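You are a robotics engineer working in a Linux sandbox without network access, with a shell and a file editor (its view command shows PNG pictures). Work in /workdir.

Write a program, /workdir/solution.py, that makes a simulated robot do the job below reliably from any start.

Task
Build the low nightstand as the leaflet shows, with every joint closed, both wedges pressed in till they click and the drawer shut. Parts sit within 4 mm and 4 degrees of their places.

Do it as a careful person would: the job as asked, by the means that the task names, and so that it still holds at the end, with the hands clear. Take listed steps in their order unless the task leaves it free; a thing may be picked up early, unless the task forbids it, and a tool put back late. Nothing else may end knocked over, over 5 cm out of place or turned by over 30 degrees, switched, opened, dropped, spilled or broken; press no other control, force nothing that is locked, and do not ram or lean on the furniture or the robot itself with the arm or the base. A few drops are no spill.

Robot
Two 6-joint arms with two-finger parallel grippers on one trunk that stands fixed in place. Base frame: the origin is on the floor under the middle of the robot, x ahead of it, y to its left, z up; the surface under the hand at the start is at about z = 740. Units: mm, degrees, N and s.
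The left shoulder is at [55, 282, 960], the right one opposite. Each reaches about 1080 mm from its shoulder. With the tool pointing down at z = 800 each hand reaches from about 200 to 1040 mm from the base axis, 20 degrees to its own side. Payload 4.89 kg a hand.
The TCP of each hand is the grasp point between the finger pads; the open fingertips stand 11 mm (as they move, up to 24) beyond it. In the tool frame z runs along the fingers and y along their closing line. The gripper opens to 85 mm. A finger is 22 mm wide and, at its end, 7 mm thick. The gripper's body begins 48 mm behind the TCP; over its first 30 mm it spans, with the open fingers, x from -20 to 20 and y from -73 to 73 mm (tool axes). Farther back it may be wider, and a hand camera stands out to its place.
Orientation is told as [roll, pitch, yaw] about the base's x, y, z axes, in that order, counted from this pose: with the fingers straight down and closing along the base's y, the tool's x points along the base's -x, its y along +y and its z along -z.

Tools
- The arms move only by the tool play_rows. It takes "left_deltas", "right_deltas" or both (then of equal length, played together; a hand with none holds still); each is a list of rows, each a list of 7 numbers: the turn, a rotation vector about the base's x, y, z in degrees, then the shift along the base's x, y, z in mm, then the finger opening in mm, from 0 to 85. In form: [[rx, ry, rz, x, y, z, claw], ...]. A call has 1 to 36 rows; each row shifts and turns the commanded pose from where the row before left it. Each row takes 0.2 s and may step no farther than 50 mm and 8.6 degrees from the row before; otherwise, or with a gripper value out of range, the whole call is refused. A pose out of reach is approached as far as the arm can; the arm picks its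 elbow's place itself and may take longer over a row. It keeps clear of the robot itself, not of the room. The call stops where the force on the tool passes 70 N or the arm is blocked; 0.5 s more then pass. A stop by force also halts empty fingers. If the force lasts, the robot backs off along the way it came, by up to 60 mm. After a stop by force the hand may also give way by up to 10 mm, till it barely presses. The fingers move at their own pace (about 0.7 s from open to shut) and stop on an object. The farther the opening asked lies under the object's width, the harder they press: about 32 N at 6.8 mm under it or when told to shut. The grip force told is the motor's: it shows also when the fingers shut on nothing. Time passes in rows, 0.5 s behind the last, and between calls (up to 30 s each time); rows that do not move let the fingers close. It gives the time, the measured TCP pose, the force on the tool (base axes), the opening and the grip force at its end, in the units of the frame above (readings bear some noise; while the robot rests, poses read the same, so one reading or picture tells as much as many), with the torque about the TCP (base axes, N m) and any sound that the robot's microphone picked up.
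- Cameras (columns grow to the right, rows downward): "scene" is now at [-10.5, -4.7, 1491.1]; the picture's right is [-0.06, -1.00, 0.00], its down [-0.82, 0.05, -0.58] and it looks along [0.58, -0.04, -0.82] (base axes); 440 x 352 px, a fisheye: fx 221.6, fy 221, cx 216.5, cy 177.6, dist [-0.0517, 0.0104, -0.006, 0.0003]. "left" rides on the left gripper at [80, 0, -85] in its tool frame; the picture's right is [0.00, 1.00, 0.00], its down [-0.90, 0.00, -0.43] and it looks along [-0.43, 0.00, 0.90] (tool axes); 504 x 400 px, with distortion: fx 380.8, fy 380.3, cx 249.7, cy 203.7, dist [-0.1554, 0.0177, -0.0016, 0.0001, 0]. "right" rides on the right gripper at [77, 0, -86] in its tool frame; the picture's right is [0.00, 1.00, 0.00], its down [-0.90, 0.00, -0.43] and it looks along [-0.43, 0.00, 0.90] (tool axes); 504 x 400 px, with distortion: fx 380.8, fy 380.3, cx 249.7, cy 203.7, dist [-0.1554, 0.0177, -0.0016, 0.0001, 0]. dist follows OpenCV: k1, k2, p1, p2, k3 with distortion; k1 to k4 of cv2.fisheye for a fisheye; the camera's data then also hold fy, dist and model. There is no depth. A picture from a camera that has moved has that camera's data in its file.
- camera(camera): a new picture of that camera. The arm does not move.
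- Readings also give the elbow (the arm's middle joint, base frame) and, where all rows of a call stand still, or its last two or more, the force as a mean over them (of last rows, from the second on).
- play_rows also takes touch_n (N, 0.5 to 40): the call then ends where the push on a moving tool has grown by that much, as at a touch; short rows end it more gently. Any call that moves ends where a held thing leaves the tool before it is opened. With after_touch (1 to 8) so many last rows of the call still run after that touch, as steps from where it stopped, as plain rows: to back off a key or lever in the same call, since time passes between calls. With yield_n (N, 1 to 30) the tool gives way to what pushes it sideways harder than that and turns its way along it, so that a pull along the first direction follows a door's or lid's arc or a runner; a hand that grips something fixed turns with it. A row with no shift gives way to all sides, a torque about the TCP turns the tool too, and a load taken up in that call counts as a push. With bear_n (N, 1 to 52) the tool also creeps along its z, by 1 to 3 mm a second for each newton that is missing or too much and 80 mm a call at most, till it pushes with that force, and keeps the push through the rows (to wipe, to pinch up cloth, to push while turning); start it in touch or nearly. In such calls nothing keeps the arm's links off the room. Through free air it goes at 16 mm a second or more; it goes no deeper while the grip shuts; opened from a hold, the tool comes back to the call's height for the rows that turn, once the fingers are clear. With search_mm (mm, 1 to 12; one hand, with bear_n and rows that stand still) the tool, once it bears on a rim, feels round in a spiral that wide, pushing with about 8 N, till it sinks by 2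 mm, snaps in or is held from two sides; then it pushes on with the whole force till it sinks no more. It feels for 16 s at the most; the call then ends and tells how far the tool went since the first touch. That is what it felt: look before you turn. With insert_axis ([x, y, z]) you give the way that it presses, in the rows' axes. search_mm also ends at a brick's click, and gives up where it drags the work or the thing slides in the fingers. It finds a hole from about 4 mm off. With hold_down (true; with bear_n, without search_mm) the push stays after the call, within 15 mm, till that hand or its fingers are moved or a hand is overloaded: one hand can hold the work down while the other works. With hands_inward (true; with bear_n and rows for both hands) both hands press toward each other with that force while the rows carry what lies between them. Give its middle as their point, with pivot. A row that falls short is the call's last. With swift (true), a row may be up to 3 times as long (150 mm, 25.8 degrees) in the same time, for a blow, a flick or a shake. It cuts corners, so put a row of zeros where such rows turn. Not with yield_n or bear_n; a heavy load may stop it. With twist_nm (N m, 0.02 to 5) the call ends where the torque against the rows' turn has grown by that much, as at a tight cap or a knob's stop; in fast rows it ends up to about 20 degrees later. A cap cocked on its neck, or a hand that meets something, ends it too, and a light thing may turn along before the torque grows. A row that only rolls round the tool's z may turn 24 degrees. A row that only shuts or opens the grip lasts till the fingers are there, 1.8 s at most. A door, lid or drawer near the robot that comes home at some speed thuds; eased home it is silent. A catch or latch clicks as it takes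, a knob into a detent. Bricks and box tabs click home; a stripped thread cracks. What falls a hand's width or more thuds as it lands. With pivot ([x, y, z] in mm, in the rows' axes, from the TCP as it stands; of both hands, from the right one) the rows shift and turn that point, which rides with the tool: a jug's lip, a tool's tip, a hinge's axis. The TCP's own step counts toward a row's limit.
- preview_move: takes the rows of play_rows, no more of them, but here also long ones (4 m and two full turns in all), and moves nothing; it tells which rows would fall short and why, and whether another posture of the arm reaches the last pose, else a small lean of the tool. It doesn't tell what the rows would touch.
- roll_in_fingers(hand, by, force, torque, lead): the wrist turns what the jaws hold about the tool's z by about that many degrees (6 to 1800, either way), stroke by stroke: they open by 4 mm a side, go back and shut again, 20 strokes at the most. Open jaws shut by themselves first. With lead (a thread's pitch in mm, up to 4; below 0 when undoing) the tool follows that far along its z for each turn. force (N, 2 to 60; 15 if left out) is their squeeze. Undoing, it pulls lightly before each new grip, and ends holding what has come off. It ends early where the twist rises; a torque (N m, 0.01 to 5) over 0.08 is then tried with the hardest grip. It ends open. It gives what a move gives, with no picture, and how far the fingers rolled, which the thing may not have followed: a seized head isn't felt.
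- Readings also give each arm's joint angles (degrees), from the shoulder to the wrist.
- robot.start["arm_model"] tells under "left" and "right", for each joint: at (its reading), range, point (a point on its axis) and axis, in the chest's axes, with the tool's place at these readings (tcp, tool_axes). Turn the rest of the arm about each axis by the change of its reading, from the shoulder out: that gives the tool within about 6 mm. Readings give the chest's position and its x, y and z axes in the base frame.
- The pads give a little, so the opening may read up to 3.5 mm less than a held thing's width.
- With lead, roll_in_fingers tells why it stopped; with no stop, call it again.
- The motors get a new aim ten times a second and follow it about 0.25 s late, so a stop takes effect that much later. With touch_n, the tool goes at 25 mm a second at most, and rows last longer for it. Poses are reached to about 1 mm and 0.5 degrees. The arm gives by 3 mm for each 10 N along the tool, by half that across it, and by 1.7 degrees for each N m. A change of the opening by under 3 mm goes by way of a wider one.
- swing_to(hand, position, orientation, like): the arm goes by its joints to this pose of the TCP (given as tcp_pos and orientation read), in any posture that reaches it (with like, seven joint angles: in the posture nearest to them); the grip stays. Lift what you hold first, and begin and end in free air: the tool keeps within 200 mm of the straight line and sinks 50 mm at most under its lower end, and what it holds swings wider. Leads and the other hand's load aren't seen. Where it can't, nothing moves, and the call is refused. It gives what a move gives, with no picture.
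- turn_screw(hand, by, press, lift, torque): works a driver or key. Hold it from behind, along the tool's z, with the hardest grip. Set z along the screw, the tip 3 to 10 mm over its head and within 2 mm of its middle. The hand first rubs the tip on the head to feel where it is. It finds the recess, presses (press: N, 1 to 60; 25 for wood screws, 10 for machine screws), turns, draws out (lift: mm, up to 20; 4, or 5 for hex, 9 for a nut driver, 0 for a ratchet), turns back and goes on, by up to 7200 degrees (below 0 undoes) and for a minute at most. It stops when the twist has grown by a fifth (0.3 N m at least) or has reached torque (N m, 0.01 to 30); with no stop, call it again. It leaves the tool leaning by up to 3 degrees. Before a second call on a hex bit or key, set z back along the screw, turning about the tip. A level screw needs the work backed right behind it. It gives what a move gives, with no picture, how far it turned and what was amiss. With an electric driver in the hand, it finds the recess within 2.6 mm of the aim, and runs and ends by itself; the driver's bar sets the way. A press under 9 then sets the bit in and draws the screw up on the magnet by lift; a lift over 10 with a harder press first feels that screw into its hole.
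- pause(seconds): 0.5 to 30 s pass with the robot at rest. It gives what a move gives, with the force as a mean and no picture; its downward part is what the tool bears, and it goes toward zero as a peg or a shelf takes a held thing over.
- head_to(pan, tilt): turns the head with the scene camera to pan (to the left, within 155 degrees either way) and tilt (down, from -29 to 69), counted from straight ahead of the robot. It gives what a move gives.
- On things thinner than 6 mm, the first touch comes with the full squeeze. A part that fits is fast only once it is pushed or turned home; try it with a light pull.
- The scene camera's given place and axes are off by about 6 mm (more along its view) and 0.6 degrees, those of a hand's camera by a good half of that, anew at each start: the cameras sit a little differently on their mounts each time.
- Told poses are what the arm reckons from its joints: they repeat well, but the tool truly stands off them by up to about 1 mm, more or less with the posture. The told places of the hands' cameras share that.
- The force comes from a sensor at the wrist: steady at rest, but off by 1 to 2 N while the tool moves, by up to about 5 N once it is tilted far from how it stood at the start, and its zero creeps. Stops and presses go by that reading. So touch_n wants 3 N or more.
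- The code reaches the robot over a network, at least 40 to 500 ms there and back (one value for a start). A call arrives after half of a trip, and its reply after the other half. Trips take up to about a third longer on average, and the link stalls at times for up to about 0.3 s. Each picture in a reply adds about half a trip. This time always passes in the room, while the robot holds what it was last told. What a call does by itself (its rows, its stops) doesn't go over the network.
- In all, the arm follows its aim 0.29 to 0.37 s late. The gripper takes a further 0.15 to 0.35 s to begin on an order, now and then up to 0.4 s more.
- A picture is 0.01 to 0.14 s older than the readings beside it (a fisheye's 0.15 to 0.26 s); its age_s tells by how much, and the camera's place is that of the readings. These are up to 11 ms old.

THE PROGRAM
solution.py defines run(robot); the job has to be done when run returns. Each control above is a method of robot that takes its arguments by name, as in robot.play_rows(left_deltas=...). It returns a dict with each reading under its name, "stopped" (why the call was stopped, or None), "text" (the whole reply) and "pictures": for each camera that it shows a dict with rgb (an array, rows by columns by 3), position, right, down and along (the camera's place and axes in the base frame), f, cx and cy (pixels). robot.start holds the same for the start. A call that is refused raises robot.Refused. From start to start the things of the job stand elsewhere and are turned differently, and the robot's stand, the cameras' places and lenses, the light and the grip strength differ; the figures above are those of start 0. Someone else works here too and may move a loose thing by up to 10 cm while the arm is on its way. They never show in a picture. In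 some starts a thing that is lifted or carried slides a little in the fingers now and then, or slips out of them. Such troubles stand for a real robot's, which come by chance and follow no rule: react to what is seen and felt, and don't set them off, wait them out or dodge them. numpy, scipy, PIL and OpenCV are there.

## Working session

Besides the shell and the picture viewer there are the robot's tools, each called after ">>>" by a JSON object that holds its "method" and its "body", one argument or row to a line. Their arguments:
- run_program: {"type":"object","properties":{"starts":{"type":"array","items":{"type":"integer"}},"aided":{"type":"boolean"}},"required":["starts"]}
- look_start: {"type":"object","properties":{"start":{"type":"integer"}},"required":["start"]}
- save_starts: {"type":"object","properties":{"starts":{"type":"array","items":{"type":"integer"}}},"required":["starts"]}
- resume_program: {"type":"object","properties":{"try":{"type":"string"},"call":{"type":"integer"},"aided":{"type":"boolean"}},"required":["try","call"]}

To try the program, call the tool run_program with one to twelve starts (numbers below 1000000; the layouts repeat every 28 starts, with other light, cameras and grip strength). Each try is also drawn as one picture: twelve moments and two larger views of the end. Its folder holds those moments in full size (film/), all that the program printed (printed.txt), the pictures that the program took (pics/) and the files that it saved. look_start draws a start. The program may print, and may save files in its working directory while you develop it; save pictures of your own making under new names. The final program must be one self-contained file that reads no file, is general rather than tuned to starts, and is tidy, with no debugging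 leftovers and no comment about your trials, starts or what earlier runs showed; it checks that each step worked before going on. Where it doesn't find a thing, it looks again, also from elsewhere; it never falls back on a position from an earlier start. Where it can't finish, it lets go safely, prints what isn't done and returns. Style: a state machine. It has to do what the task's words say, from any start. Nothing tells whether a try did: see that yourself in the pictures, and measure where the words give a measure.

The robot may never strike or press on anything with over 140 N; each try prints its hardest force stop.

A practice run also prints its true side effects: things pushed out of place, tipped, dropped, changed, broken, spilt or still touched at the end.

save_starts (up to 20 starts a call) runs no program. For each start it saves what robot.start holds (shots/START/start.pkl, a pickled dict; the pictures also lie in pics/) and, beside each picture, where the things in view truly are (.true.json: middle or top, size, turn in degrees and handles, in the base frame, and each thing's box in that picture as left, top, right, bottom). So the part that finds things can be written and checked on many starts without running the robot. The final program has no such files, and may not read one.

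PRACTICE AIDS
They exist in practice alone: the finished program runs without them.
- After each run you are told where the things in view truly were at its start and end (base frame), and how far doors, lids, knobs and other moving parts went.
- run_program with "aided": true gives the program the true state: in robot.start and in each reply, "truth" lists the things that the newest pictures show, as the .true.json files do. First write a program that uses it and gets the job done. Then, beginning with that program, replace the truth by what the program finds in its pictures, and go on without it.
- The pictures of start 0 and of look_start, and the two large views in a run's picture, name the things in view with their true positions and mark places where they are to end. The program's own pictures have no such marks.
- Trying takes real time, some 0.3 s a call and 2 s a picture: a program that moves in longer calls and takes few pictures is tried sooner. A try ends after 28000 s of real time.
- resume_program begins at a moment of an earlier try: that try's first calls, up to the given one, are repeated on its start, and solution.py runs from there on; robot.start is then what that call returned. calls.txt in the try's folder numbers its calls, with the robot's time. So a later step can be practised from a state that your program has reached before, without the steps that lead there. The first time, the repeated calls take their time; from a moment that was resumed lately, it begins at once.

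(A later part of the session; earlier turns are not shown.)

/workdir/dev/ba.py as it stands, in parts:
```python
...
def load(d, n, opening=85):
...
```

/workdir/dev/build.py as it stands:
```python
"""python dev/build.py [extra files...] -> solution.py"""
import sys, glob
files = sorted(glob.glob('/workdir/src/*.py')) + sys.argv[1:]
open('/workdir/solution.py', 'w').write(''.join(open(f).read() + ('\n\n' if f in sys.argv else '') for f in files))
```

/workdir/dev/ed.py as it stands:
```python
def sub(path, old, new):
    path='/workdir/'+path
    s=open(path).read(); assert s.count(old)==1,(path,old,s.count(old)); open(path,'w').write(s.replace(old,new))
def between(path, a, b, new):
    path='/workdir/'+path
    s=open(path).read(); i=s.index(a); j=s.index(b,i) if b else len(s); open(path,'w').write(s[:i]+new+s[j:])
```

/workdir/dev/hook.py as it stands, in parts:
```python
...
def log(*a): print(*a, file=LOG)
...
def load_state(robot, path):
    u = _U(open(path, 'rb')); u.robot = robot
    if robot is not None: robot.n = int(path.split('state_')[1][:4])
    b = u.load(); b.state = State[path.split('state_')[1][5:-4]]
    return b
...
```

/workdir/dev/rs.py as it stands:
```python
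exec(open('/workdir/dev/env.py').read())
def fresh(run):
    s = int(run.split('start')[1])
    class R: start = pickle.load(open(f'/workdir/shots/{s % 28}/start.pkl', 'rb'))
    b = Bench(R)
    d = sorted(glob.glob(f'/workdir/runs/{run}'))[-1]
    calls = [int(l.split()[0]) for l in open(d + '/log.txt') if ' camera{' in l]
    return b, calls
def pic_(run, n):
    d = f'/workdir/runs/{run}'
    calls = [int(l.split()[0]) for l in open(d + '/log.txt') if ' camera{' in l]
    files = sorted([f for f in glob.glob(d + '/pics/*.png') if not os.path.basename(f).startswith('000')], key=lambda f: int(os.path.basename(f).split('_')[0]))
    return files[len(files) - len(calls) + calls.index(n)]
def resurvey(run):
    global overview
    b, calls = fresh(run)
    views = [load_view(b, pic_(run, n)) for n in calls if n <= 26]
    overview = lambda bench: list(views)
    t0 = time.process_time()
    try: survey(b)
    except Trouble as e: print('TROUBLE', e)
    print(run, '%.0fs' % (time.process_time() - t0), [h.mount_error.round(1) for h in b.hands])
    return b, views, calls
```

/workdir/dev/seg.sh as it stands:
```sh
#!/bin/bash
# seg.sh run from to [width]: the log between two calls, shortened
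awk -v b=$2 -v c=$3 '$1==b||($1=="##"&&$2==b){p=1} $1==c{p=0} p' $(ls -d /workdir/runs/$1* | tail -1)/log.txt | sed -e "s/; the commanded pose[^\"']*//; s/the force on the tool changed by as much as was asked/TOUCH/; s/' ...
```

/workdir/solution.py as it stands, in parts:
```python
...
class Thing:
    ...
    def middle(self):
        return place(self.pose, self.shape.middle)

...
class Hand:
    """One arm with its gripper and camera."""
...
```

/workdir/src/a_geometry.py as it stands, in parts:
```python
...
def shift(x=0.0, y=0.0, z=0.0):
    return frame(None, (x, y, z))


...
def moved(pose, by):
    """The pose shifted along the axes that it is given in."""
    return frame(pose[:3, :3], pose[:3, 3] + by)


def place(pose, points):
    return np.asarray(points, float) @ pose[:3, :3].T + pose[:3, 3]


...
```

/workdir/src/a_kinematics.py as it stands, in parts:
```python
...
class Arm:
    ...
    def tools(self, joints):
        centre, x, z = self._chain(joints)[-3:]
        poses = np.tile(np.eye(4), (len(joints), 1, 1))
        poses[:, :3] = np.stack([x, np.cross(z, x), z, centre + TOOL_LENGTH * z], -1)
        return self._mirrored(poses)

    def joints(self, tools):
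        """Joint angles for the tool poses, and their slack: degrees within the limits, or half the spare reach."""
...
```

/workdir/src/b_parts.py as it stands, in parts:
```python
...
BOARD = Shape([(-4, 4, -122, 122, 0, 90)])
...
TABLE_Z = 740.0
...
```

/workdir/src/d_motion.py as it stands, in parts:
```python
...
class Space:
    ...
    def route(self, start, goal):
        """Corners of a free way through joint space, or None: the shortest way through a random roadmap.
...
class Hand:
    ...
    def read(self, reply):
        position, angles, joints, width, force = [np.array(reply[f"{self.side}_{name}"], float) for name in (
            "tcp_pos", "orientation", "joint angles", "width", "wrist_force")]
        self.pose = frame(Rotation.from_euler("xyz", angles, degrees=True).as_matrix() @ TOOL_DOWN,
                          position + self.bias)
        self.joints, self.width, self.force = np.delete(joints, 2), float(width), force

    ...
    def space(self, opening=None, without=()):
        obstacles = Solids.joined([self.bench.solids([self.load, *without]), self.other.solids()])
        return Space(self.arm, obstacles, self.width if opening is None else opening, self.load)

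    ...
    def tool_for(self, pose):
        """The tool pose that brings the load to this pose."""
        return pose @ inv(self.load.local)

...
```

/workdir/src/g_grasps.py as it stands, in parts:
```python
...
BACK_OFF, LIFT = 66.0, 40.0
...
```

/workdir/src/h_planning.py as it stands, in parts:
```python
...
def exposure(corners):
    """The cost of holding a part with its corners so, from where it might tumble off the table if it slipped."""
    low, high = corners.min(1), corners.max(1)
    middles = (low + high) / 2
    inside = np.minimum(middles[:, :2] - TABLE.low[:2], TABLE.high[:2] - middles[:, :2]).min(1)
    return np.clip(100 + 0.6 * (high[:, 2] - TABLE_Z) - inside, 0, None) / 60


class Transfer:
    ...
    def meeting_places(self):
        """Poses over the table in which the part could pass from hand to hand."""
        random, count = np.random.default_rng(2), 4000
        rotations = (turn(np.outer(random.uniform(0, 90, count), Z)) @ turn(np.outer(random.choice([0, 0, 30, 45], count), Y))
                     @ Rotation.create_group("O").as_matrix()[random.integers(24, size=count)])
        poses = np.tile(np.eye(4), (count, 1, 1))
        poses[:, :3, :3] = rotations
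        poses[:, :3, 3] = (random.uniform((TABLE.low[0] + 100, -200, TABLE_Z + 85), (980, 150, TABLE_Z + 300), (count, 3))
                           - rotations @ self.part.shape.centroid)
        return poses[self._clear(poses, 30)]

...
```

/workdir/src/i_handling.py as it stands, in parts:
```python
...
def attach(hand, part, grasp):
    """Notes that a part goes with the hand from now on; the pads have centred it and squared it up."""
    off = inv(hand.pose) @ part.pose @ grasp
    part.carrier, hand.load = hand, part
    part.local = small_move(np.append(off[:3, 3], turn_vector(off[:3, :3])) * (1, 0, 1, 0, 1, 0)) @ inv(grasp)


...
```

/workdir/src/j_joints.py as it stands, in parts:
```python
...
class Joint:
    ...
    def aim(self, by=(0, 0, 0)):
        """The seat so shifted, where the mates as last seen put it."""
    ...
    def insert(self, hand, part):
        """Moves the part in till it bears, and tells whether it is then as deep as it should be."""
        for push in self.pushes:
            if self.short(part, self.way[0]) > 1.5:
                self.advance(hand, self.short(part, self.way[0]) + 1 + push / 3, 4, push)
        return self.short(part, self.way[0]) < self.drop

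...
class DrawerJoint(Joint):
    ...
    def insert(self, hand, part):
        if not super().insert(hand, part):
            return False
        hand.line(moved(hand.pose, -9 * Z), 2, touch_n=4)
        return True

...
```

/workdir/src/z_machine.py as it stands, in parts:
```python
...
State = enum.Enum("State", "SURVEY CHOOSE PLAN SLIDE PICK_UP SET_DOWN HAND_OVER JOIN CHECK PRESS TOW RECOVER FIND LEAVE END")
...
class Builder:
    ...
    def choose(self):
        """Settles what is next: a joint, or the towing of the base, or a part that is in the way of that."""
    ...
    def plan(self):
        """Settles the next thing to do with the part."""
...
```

```bash
cd /workdir; python - <<'E'
import sys; sys.path.insert(0,'dev')
from ed import *
sub('src/h_planning.py', "    return np.clip(100 + 0.6 * (high[:, 2] - TABLE_Z) - inside, 0, None) / 60\n", "    heights = high[:, 2] - TABLE_Z\n    return np.clip(90 + 0.6 * heights - inside, 0, None) / 60 + heights / 250\n")
sub('src/h_planning.py', "(980, 150, TABLE_Z + 300)", "(950, 150, TABLE_Z + 300)")
E
cat > /tmp/t2.py <<'E'
exec(open('/workdir/dev/rs.py').read())
def put(h, T):
    h.pose = T; h.joints = h.arm.joints(T[None])[0][0]
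def trip(h, T, name):
    t0 = time.process_time(); sp = h.space(); goal, slack = h.arm.joints(T[None]); r = sp.route(h.joints, goal[0]); msg = ''
    if r is not None and h.load:
        js = np.vstack([np.linspace(a, b, 20) for a, b in zip(r, r[1:])]); P = h.arm.tools(js) @ h.load.local
        c = np.array([place(p, h.load.shape.corners) for p in P]); msg = 'exposure max %.1f mean %.1f' % (exposure(c).max(), exposure(c).mean())
    print('     ', name, 'slack %.0f' % slack[0], None if r is None else (len(r), np.abs(np.diff(r, axis=0)).sum(0).round()), msg, '%.1fs' % (time.process_time() - t0)); put(h, T)
for run in sys.argv[1:]:
    for f in sorted(glob.glob(f'/workdir/runs/{run}/state_*_CHOOSE.pkl')):
        B = load_state(None, f); b = B.bench
        if any(h.load for h in b.hands) or B.troubles: continue
        if B.choose() is not State.PLAN or B.part.shape is not BOARD: continue
        for h in b.hands: put(h, h.home)
        if B.plan() is not State.PICK_UP: continue
        side, g = B.step.hold; h, p = b.hands[side], B.part
        put(h, p.pose @ B.grasps.poses[g]); h.width = p.clamped = p.held_width = 8; attach(h, p, B.grasps.poses[g]); put(h, moved(h.pose, 40 * Z))
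        s = B.plan(); st = B.step.station; c = place(st, p.shape.corners)
        print(f[-16:], B.joint.name, s, 'pick', B.grasps.poses[g][:3, 3].round(), c.mean(0).round(), np.ptp(c[:, 2]).round(), exposure(c[None]).round(1), flush=True)
        if s is not State.HAND_OVER: continue
        trip(h, h.tool_for(st), 'giver'); G = B.grasps.poses[B.step.taken]; o = h.other; o.width = 34
        trip(o, p.pose @ G @ shift(z=-BACK_OFF), 'taker'); put(o, p.pose @ G); h.load = None; o.width = 8; attach(o, p, G); put(h, h.home)
        print('     ', B.plan(), G[:3, 3].round(), G[:3, 2].round(2)); trip(o, o.tool_for(B.joint.aim(B.joint.way[-1])), 'join')
E
(python /tmp/t2.py 038_start16 038_start30 > /tmp/1.txt 2>&1 & python /tmp/t2.py 038_start39 038_start17; wait); cat /tmp/1.txt
```

```text
_0163_CHOOSE.pkl lowest back board State.HAND_OVER pick [ 0. 95. 74.] [930. -59. 908.] 52.0 [0.8]
      giver slack 42 (3, array([ 9., 12., 17., 17., 42., 93.])) exposure max 0.8 mean 0.7 0.1s
      taker slack 57 (3, array([ 54.,  49.,   8., 103.,   5., 133.]))  0.1s
      State.JOIN [  0. -36. 102.] [-0. -0. -1.]
      join slack 9 (5, array([ 25.,  15.,  44., 120.,  10.,  71.])) exposure max 5.4 mean 2.6 0.1s
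_0205_CHOOSE.pkl middle back board State.HAND_OVER pick [ 0. 59. 83.] [898. -19. 849.] 52.0 [0.5]
      giver slack 40 (3, array([ 1., 13.,  7., 30., 30., 85.])) exposure max 0.8 mean 0.7 0.1s
      taker slack 48 (4, array([ 59.,  60.,  14., 108.,  15.,  48.]))  0.2s
      State.JOIN [ 0.  0. 60.] [-0. -0. -1.]
      join slack 16 (3, array([ 28.,  22.,  39., 120.,   5.,  73.])) exposure max 5.4 mean 3.6 0.1s
_0258_CHOOSE.pkl top back board State.HAND_OVER pick [ 0. 99. 76.] [931.  39. 915.] 52.0 [0.8]
      giver slack 38 (3, array([ 7.,  1., 14.,  8., 22., 63.])) exposure max 1.3 mean 0.9 0.1s
      taker slack 27 (4, array([47., 64., 36., 71., 47., 90.]))  0.1s
      State.JOIN [ 0.  0. 51.] [-0. -0. -1.]
      join slack 19 (3, array([ 20.,  26.,  14.,  85.,  45., 110.])) exposure max 5.4 mean 2.2 0.1s
_0158_CHOOSE.pkl lowest back board State.HAND_OVER pick [ 0. 95. 74.] [930. -59. 908.] 52.0 [0.8]
      giver slack 42 (3, array([ 9., 12., 17., 17., 42., 93.])) exposure max 0.8 mean 0.7 0.1s
      taker slack 57 (3, array([ 54.,  49.,   8., 103.,   5., 133.]))  0.1s
      State.JOIN [  0. -36. 102.] [-0. -0. -1.]
      join slack 10 (5, array([ 25.,  15.,  44., 120.,  10.,  71.])) exposure max 5.4 mean 2.6 0.2s
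_0200_CHOOSE.pkl middle back board State.HAND_OVER pick [ 0. 97. 71.] [891.  31. 899.] 52.0 [0.7]
      giver slack 44 (2, array([ 9.,  5.,  8., 12.,  9., 65.])) exposure max 0.7 mean 0.7 0.0s
      taker slack 28 (4, array([48., 60., 26., 89., 46., 93.]))  0.3s
      State.JOIN [ 0.  0. 51.] [-0. -0. -1.]
      join slack 19 (4, array([20., 21., 26., 94., 44., 72.])) exposure max 5.4 mean 3.1 0.2s
_0242_CHOOSE.pkl top back board State.HAND_OVER pick [ 0. 99. 76.] [891.  31. 899.] 52.0 [0.7]
      giver slack 33 (2, array([ 9.,  0.,  7.,  1.,  5., 63.])) exposure max 0.7 mean 0.7 0.0s
      taker slack 28 (4, array([ 48.,  59.,  26., 102.,  82.,  95.]))  1.3s
      State.JOIN [ 0. 12. 51.] [-0. -0. -1.]
      join slack 24 (4, array([20., 23., 24., 94., 43., 73.])) exposure max 5.4 mean 3.2 0.3s
_0204_CHOOSE.pkl lowest back board State.HAND_OVER pick [ 0. 80. 76.] [898. -19. 849.] 52.0 [0.5]
      giver slack 42 (3, array([ 1., 12.,  6., 50., 11., 90.])) exposure max 0.9 mean 0.7 0.1s
      taker slack 54 (5, array([ 54.,  53.,  20., 111.,  26., 130.]))  0.2s
      State.JOIN [  0. -48. 102.] [-0. -0. -1.]
      join slack 10 (3, array([ 25.,  22.,  44., 126.,   1.,  73.])) exposure max 5.4 mean 2.5 0.1s
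_0248_CHOOSE.pkl middle back board State.HAND_OVER pick [ 0. 97. 71.] [891.  31. 899.] 52.0 [0.7]
      giver slack 44 (2, array([ 9.,  5.,  8., 12.,  9., 65.])) exposure max 0.7 mean 0.7 0.0s
      taker slack 42 (4, array([ 49.,  58.,  21., 104.,  42., 102.]))  0.2s
      State.JOIN [  0. -32.  69.] [-0.   -0.26 -0.97]
      join slack 34 (4, array([21., 25., 18., 85., 26., 79.])) exposure max 5.3 mean 3.3 0.1s
_0292_CHOOSE.pkl top back board State.HAND_OVER pick [ 0. 99. 76.] [931.  39. 915.] 52.0 [0.8]
      giver slack 38 (3, array([ 8., 11., 14.,  5., 11., 63.])) exposure max 0.9 mean 0.8 0.1s
      taker slack 27 (4, array([48., 63., 34., 72., 53., 93.]))  0.1s
      State.JOIN [ 0. 12. 51.] [-0. -0. -1.]
      join slack 23 (4, array([20., 27., 13., 85., 44., 72.])) exposure max 5.3 mean 2.9 0.1s
_0167_CHOOSE.pkl lowest back board State.HAND_OVER pick [ 0. 71. 83.] [898. -19. 849.] 52.0 [0.5]
      giver slack 40 (4, array([ 6., 12.,  3., 33., 34., 89.])) exposure max 0.8 mean 0.7 0.1s
      taker slack 53 (4, array([ 59.,  54.,   7., 110.,   5.,  48.]))  0.1s
      State.JOIN [  0.   0. 102.] [-0. -0. -1.]
      join slack 4 (3, array([ 29.,  13.,  62., 133.,   6.,  74.])) exposure max 5.4 mean 3.5 0.1s
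_0209_CHOOSE.pkl middle back board State.HAND_OVER pick [ 0. 97. 71.] [891.  31. 899.] 52.0 [0.7]
      giver slack 44 (2, array([ 9.,  5.,  8., 12.,  9., 65.])) exposure max 0.7 mean 0.7 0.0s
      taker slack 28 (4, array([48., 60., 26., 89., 46., 93.]))  0.2s
      State.JOIN [ 0.  0. 51.] [-0. -0. -1.]
      join slack 19 (4, array([20., 21., 26., 94., 44., 71.])) exposure max 5.4 mean 3.2 0.1s
_0250_CHOOSE.pkl top back board State.HAND_OVER pick [ 0. 99. 76.] [891.  31. 899.] 52.0 [0.7]
      giver slack 33 (2, array([ 9.,  1.,  8.,  1.,  6., 63.])) exposure max 0.7 mean 0.7 0.0s
      taker slack 28 (4, array([48., 59., 24., 90., 47., 94.]))  0.2s
      State.JOIN [ 0. 12. 51.] [-0. -0. -1.]
      join slack 23 (4, array([21., 22., 24., 94., 43., 71.])) exposure max 5.4 mean 3.2 0.2s
```

```bash
cd /workdir; cat > dev/inject.py <<'E'
XS = [690.7, 620.3, 621.5, 584.0, 595.8, 633.1, 628.2, 496.1, 556.8, 569.5, 624.4, 626.7]
HO, PU, JO, SD = 'HAND_OVER', 'PICK_UP', 'JOIN', 'SET_DOWN'
CASES = {
    0: [('left wedge', PU, 0.6), ('drawer', JO, 0.3)],
    1: [('lowest back board', HO, 0.9), ('left wedge', PU, 1.0)],
    2: [('middle back board', HO, 0.5), ('top panel', PU, 1.0)],
    3: [('top back board', HO, 0.6), ('right wedge', JO, 0.2)],
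    4: [('lowest back board', JO, 0.4), ('drawer', PU, 1.0)],
    5: [('middle back board', JO, 0.5), ('top panel', JO, 0.25)],
    6: [('right post', JO, 0.6), ('right wedge', PU, 1.0), ('top panel', PU, 0.7)],
    7: [('left post', JO, 0.5), ('left side arm', PU, 1.0), ('left wedge', JO, 0.4)],
    8: [('right side arm', JO, 0.3), ('right wedge', PU, 0.8), ('drawer', PU, 0.8)],
    9: [('top back board', PU, 1.0), ('left side arm', SD, 0.6), ('top panel', JO, 0.15)],
    10: [('left post', HO, 0.7), ('left side arm', JO, 0.4), ('right wedge', JO, 0.5)],
    11: [('lowest back board', PU, 1.0), ('right side arm', PU, 1.0), ('left wedge', PU, 0.8)]}
INJ, T0, BUILDER = None, time.time(), None
_play = Hand.play
def play(self, poses, opening=None, **options):
    b = BUILDER
    if b and self.load and len(poses) > 3 and not options and not b.path:
        for inj in list(INJ):
            name, state, share = inj
            if b.joint.name == name and b.state.name == state and (state == PU or len(poses) > 8):
                INJ.remove(inj)
                _play(self, poses[:max(2, round(len(poses) * share))], opening)
                log('!! INJECT', ROBOT.n, inj, self.load.middle.round())
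                _play(self, [self.pose] * 2, min(self.load.clamped + 10, 85))
                _play(self, [self.pose], 0)
                poses = poses[max(2, round(len(poses) * share)):] or [self.pose]
                break
    return _play(self, poses, opening, **options)
Hand.play = play
def until(b):
    global INJ, BUILDER
    if INJ is None: INJ = CASES[int(np.argmin(np.abs(np.array(XS) - ROBOT.start['right_tcp_pos'][0])))]
    BUILDER = b
    return len(b.troubles) > 6 or time.time() - T0 > 4200
E
mkdir -p bak/src_8 && cp src/*.py bak/src_8/; python dev/build.py dev/hook.py dev/main.py dev/inject.py && python -m py_compile solution.py; grep -E "^##|^!!|FOUND|STEP" runs/035_start0/log.txt | grep -A12 "TROUBLE 272" | cut -c1-150;  grep -E "^##|^!!|FOUND|STEP" runs/038_start37/log.txt | grep -B3 -A22 "shifted too far" | cut -c1-150
```

```text
!! TROUBLE 272 HAND_OVER the back board slipped out of the left hand
## 273 FIND top back board t=815
   FOUND back board [888. 196. 791.] mine-true [1.0, -0.7, -0.0] tilt 0 2.0s
## 281 FIND top back board t=836
   STEP PICK_UP hand 0 w 8.0 cover 0.97 [  0. 109.  44.] [-0.   -0.87 -0.5 ] station [855.  56. 951.] 2182 5.3s
## 281 PICK_UP top back board t=836
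   STEP HAND_OVER hand 0 w 8.0 cover 0.99 [ -1. 109.  43.] [-0.   -0.87 -0.49] station [855.  56. 951.] 2182 4.1s
## 289 HAND_OVER top back board t=864
   STEP JOIN hand 1 w 8.0 cover 1.00 [ 0. -8. 62.] [ 0.   -0.25 -0.97] station None None 2.3s
## 302 JOIN top back board t=912
## 318 CHECK top back board t=962
   STEP PICK_UP hand 1 w 38.0 cover 0.32 [-109.  -27.    9.] [-0.26  0.97  0.  ] station [ 741. -654.  756.] None 3.4s
## 323 PICK_UP left side arm t=974
## 188 HAND_OVER lowest back board t=490
   STEP JOIN hand 1 w 8.0 cover 0.31 [ -0. -48. 102.] [-0.    0.01 -1.  ] station None None 1.4s
## 201 JOIN lowest back board t=532
!! TROUBLE 209 JOIN the back board has shifted too far in the right hand
## 210 FIND lowest back board t=559
   STEP HAND_OVER hand 1 w 8.0 cover 0.31 [ -0. -50. 102.] [-0.01  0.08 -1.  ] station [ 794. -192.  996.] 1870 3.6s
## 210 HAND_OVER lowest back board t=559
   STEP HAND_OVER hand 0 w 8.0 cover 1.00 [ 0. 83. 73.] [ 0.   -0.71 -0.71] station [ 794. -192.  996.] 2558 1.4s
## 222 HAND_OVER lowest back board t=602
   STEP JOIN hand 1 w 8.0 cover 0.31 [  0.   0. 102.] [ 0. -0. -1.] station None None 0.8s
## 233 JOIN lowest back board t=629
!! TROUBLE 234 JOIN the back board slipped out of the right hand
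## 234 FIND lowest back board t=640
   FOUND back board [ 718. -279.  782.] mine-true [1.2, -0.4, -0.0] tilt 90 9.3s
## 246 FIND lowest back board t=668
   STEP PICK_UP hand 0 w 8.0 cover 0.92 [  0. 111.  13.] [-0.   -0.97 -0.26] station [783. -99. 885.] 2406 2.4s
## 246 PICK_UP lowest back board t=668
!! TROUBLE 249 PICK_UP the back board is not where it was
## 249 FIND lowest back board t=688
   FOUND back board [ 718. -279.  782.] mine-true [1.2, 0.4, -0.0] tilt 90 1.0s
## 258 FIND lowest back board t=714
   STEP PICK_UP hand 0 w 8.0 cover 0.92 [  0. 111.  13.] [-0.   -0.97 -0.26] station [783. -99. 885.] 2406 1.6s
## 258 PICK_UP lowest back board t=714
!! TROUBLE 267 PICK_UP the back board is not where it was
## 267 FIND lowest back board t=736
   FOUND back board [ 718. -280.  821.] mine-true [0.5, -0.7, -0.5] tilt 90 4.8s
```

```bash
cd /workdir; dev/seg.sh 038_start37 246 250 170; dev/seg.sh 038_start37 258 275 170; for r in 19 30 33 42 15; do echo == $r; grep -B3 "TROUBLE" runs/038_start$r/log.txt | grep -v "camera{" | sed -e "s/; the commanded pose[^\"']*//; s/, / /g" | cut -c1-180; done
```

```text
   FOUND back board [ 718. -279.  782.] mine-true [1.2 -0.4 -0.0] tilt 90 9.3s
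## 246 FIND lowest back board
   STEP PICK_UP hand 0 w 8.0 cover 0.92 [  0. 111.  13.] [-0.   -0.97 -0.26] station [783. -99. 885.] 2406 2.4s
## 246 PICK_UP lowest back board
247  Rx13 d=[-357.8 -38.2 94.1] c=85 -> [479.3 -598.8 1129.2] [0.2 -0.2 0.0] F[0.6 0.0 0.2] M[0.02 0.08 0.0] w=85.2 g=0.2 
248  Lx25 d=[98.6 -531.9 -347.6] c=34 -> [598.1 -152.8 782.5] [-89.7 0.0 23.6] F[1.4 -0.7 1.9] M[0.31 0.1 -0.14] w=33.5 g=0.0 
   FIT back board 1 n=66 share=0.90 moved [ 12.4 -11.6  -0.    0.    0.   -0.5] mine-true [13.6 -12.0 -0.0] tilt 90
!! TROUBLE 249 PICK_UP the back board is not where it was
## 249 FIND lowest back board
   FIT back board 3 n=482 share=0.81 moved [ 0.   0.8 -0.  -0.  -0.  -0.1] mine-true [1.2 0.4 -0.0] tilt 90
   FOUND back board [ 718. -279.  782.] mine-true [1.2 0.4 -0.0] tilt 90 1.0s
## 258 FIND lowest back board
   STEP PICK_UP hand 0 w 8.0 cover 0.92 [  0. 111.  13.] [-0.   -0.97 -0.26] station [783. -99. 885.] 2406 1.6s
## 258 PICK_UP lowest back board
259  Rx8 d=[-66.0 -165.7 153.1] c=85 -> [478.8 -599.8 1129.4] [0.0 -0.2 0.4] F[0.7 0.0 -0.3] M[-0.01 0.09 -0.02] w=85.2 g=0.1 
260  Lx26 d=[97.3 -530.8 -348.3] c=34 -> [597.5 -151.7 782.1] [90.0 0.1 -156.9] F[1.5 -1.1 1.4] M[0.26 0.07 -0.16] w=34.5 g=0.0 
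   FIT back board 1 n=121 share=0.92 moved [-1.1  1.7 -0.  -0.   0.   0.4] mine-true [0.1 2.1 -0.0] tilt 90
262 T12} Lx9 d=[25.5 -60.1 -0.3] c=34 -> [622.7 -212.0 782.3] [90.0 0.1 -156.5] F[1.3 -0.4 1.6] M[0.27 0.1 -0.19] w=34.5 g=0.0 
263  Lx1 d=[0.0 0.0 0.0] c=0 -> [622.7 -211.9 782.3] [89.9 0.1 -156.5] F[1.4 -1.8 2.1] M[0.35 0.13 -0.11] w=8.0 g=29.0 
264  Lx5 d=[0.0 0.0 40.0] c=0 -> [622.6 -211.7 821.8] [89.7 -0.1 -156.5] F[0.7 -0.7 -0.2] M[0.28 0.16 -0.09] w=8.0 g=28.2 
   FIT back board 1 n=106 share=0.83 moved [-22.2   0.1 -40.4   0.6   9.1  -0.3] mine-true [-28.7 45.7 -0.3] tilt 90
266  Rx10 d=[132.8 357.1 -115.7] c=85 -> [611.0 -242.6 1013.2] [-0.4 -12.6 -17.3] F[-0.4 -0.7 0.2] M[0.1 -0.07 0.01] w=85.2 g=0.1 
   FIT back board 2 n=427 share=0.53 moved [ 0.1  0.3  1.5 -0.2 -0.4 -1.1] mine-true [-0.2 0.2 -0.7] tilt 90
!! TROUBLE 267 PICK_UP the back board is not where it was
## 267 FIND lowest back board
268  Rx18 d=[74.9 -149.7 95.8] c=85 -> [686.4 -392.1 1108.8] [0.1 -12.3 109.4] F[-0.1 -0.7 0.4] M[0.08 0.0 -0.03] w=85.2 g=0.0 
270  Rx4 d=[-37.2 102.7 45.5] c=85 -> [649.4 -289.7 1154.4] [0.1 7.3 109.5] F[-0.6 -0.5 0.3] M[0.05 -0.1 -0.01] w=85.2 g=0.0 
   FIT back board 3 n=371 share=0.82 moved [-0.2 -0.3  2.5  0.1 -0.3 -0.3] mine-true [0.5 -0.7 -0.5] tilt 90
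   FOUND back board [ 718. -280.  821.] mine-true [0.5 -0.7 -0.5] tilt 90 4.8s
## 272 FIND lowest back board
   STEP HAND_OVER hand 0 w 8.0 cover 0.86 [ -0. 113.  13.] [-0.   -0.97 -0.26] station [783. -99. 885.] 2406 1.9s
## 272 HAND_OVER lowest back board
273  Rx15 d=[-170.6 -309.6 -25.1] c=85 -> [478.7 -599.2 1129.4] [0.0 -0.2 0.1] F[0.2 0.4 0.1] M[-0.08 0.03 -0.02] w=85.2 g=0.1 
274  Lx36 d=[90.0 147.1 106.8] c=0 -> [712.3 -64.8 929.2] [-94.6 -54.4 49.5] F[0.3 -1.5 0.9] M[0.35 0.27 0.1] w=8.0 g=28.7 
== 19
305 t=824.3  Lx23 d=[237.4 -182.0 -290.9] c=16 -> [737.5 196.1 839.1] [0.2 -74.8 -0.2] F[-1.1 1.3 4.3] M[0.05 0.59 -0.21] w=16.0 g=0.0 
   FIT back board 1 n=84 share=0.34 moved [ 0.6  0.  -0.  -0.  -0.   0. ] mine-true [0.4 0.8 -0.0] tilt 0
!! TROUBLE 306 PICK_UP the back board is not where it was
== 30
   ALL left side arm 3 n=1482 share=0.65 moved [-0.  -0.5 -0.   0.1 -0.1 -0. ] mine-true [0.1 0.4 -0.6] tilt 1
   ALL post 3 n=411 share=0.46 moved [ 0. -0.  0. -0. -0.  0.] mine-true [-0.2 0.7 0.9] tilt 1
   view errors [[0.0 -0.0 -0.2] [-0.2 0.0 -0.5] [0.3 -0.4 -0.0]]
!! TROUBLE 427 CHECK the post is not where it was
== 33
67 t=178.1  Rx11 d=[-180.9 -288.6 29.9] c=0 -> [781.2 -547.1 853.1] [-0.3 -0.2 -6.9] F[0.2 -0.6 -0.8] M[0.1 0.03 -0.02] w=0.0 g=29.8 
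   FIT left side arm 1 n=186 share=0.68 moved [ 79.6 -17.5   0.    0.   -0.   -2.5] mine-true [-0.6 0.6 -0.0] tilt 90
!! TROUBLE 68 SLIDE the left side arm is not where it was
== 42
76 t=203.7  Rx10 d=[115.4 293.4 -20.6] c=60 -> [872.4 -368.1 829.7] [-0.3 -29.9 0.2] F[0.7 -0.9 0.6] M[0.09 0.16 0.07] w=60.1 g=0.0 
   FIT post 1 n=421 share=0.89 moved [ 90.3 -12.4   0.   -0.    0.    0.2] mine-true [0.8 0.3 -0.0] tilt 90
!! TROUBLE 77 PICK_UP the post is not where it was
== 15
   FIT post 1 n=320 share=0.94 moved [0.2 0.2 0.  0.  0.  0. ] mine-true [0.1 -0.2 -0.0] tilt 90
77 t=199.6 {'touch_n': 12} Rx9 d=[32.8 -0.6 -57.9] c=60 -> [891.7 -386.3 791.8] [0.4 -30.3 -0.6] F[-0.6 0.2 2.6] M[0.13 -0.14 0.0] w=60.0 g=0.3 ["stopped in row 9 (right hand): the
!! TROUBLE 77 PICK_UP the right hand was stopped: stopped in row 9 (right hand): the force on the tool changed by as much as was asked's line as far along as the tool got
--
114 t=301.1 {'touch_n': 12} Rx9 d=[42.4 20.7 -46.5] c=60 -> [828.4 -382.7 808.4] [0.0 45.0 -157.0] F[-0.2 0.5 -1.4] M[0.0 -0.11 -0.01] w=59.6 g=0.0 
115 t=303.0  Rx1 d=[0.0 0.0 0.0] c=0 -> [828.3 -382.7 808.4] [0.0 45.0 -157.0] F[0.0 0.0 -0.5] M[0.02 0.03 0.0] w=34.0 g=26.0 
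116 t=305.2  Rx5 d=[0.0 0.0 40.0] c=0 -> [828.6 -382.8 847.6] [0.0 45.0 -157.0] F[-0.1 0.1 -1.5] M[0.06 -0.09 0.0] w=0.0 g=20.0 ['stopped in row 5 (right hand): the held thing left
!! TROUBLE 116 PICK_UP the post slipped out of the right hand
```

```bash
cd /workdir; ls; ls src dev; wc -l src/*.py solution.py; cat dev/inject.py
```

```text
__pycache__
bak
dev
pics
runs
shots
solution.py
src
start0
dev:
ba.py
ba0.py
brief.py
build.py
cal.py
drops.py
ed.py
env.py
feas.py
hook.py
inject.py
join.sh
last.sh
lay
layouts.py
lib0.py
main.py
meas.py
mk.sh
mock.py
ov.py
ovs.py
pk.py
remeasure.py
rs.py
seg.sh
up.py
x1.py
x2.py
x3.py
x4.py
xlib.py

src:
a_geometry.py
a_kinematics.py
b_parts.py
c_vision.py
d_motion.py
e_bench.py
f_finding.py
g_grasps.py
h_planning.py
i_handling.py
j_joints.py
z_machine.py
   281 src/a_geometry.py
    96 src/a_kinematics.py
    59 src/b_parts.py
   428 src/c_vision.py
   287 src/d_motion.py
    32 src/e_bench.py
   293 src/f_finding.py
   126 src/g_grasps.py
   371 src/h_planning.py
   167 src/i_handling.py
   304 src/j_joints.py
   193 src/z_machine.py
  2822 solution.py
  5459 total
XS = [690.7, 620.3, 621.5, 584.0, 595.8, 633.1, 628.2, 496.1, 556.8, 569.5, 624.4, 626.7]
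HO, PU, JO, SD = 'HAND_OVER', 'PICK_UP', 'JOIN', 'SET_DOWN'
CASES = {
    0: [('left wedge', PU, 0.6), ('drawer', JO, 0.3)],
    1: [('lowest back board', HO, 0.9), ('left wedge', PU, 1.0)],
    2: [('middle back board', HO, 0.5), ('top panel', PU, 1.0)],
    3: [('top back board', HO, 0.6), ('right wedge', JO, 0.2)],
    4: [('lowest back board', JO, 0.4), ('drawer', PU, 1.0)],
    5: [('middle back board', JO, 0.5), ('top panel', JO, 0.25)],
    6: [('right post', JO, 0.6), ('right wedge', PU, 1.0), ('top panel', PU, 0.7)],
    7: [('left post', JO, 0.5), ('left side arm', PU, 1.0), ('left wedge', JO, 0.4)],
    8: [('right side arm', JO, 0.3), ('right wedge', PU, 0.8), ('drawer', PU, 0.8)],
    9: [('top back board', PU, 1.0), ('left side arm', SD, 0.6), ('top panel', JO, 0.15)],
    10: [('left post', HO, 0.7), ('left side arm', JO, 0.4), ('right wedge', JO, 0.5)],
    11: [('lowest back board', PU, 1.0), ('right side arm', PU, 1.0), ('left wedge', PU, 0.8)]}
INJ, T0, BUILDER = None, time.time(), None
_play = Hand.play
def play(self, poses, opening=None, **options):
    b = BUILDER
    if b and self.load and len(poses) > 3 and not options and not b.path:
        for inj in list(INJ):
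            name, state, share = inj
            if b.joint.name == name and b.state.name == state and (state == PU or len(poses) > 8):
                INJ.remove(inj)
                _play(self, poses[:max(2, round(len(poses) * share))], opening)
                log('!! INJECT', ROBOT.n, inj, self.load.middle.round())
                _play(self, [self.pose] * 2, min(self.load.clamped + 10, 85))
                _play(self, [self.pose], 0)
                poses = poses[max(2, round(len(poses) * share)):] or [self.pose]
                break
    return _play(self, poses, opening, **options)
Hand.play = play
def until(b):
    global INJ, BUILDER
    if INJ is None: INJ = CASES[int(np.argmin(np.abs(np.array(XS) - ROBOT.start['right_tcp_pos'][0])))]
    BUILDER = b
    return len(b.troubles) > 6 or time.time() - T0 > 4200
```

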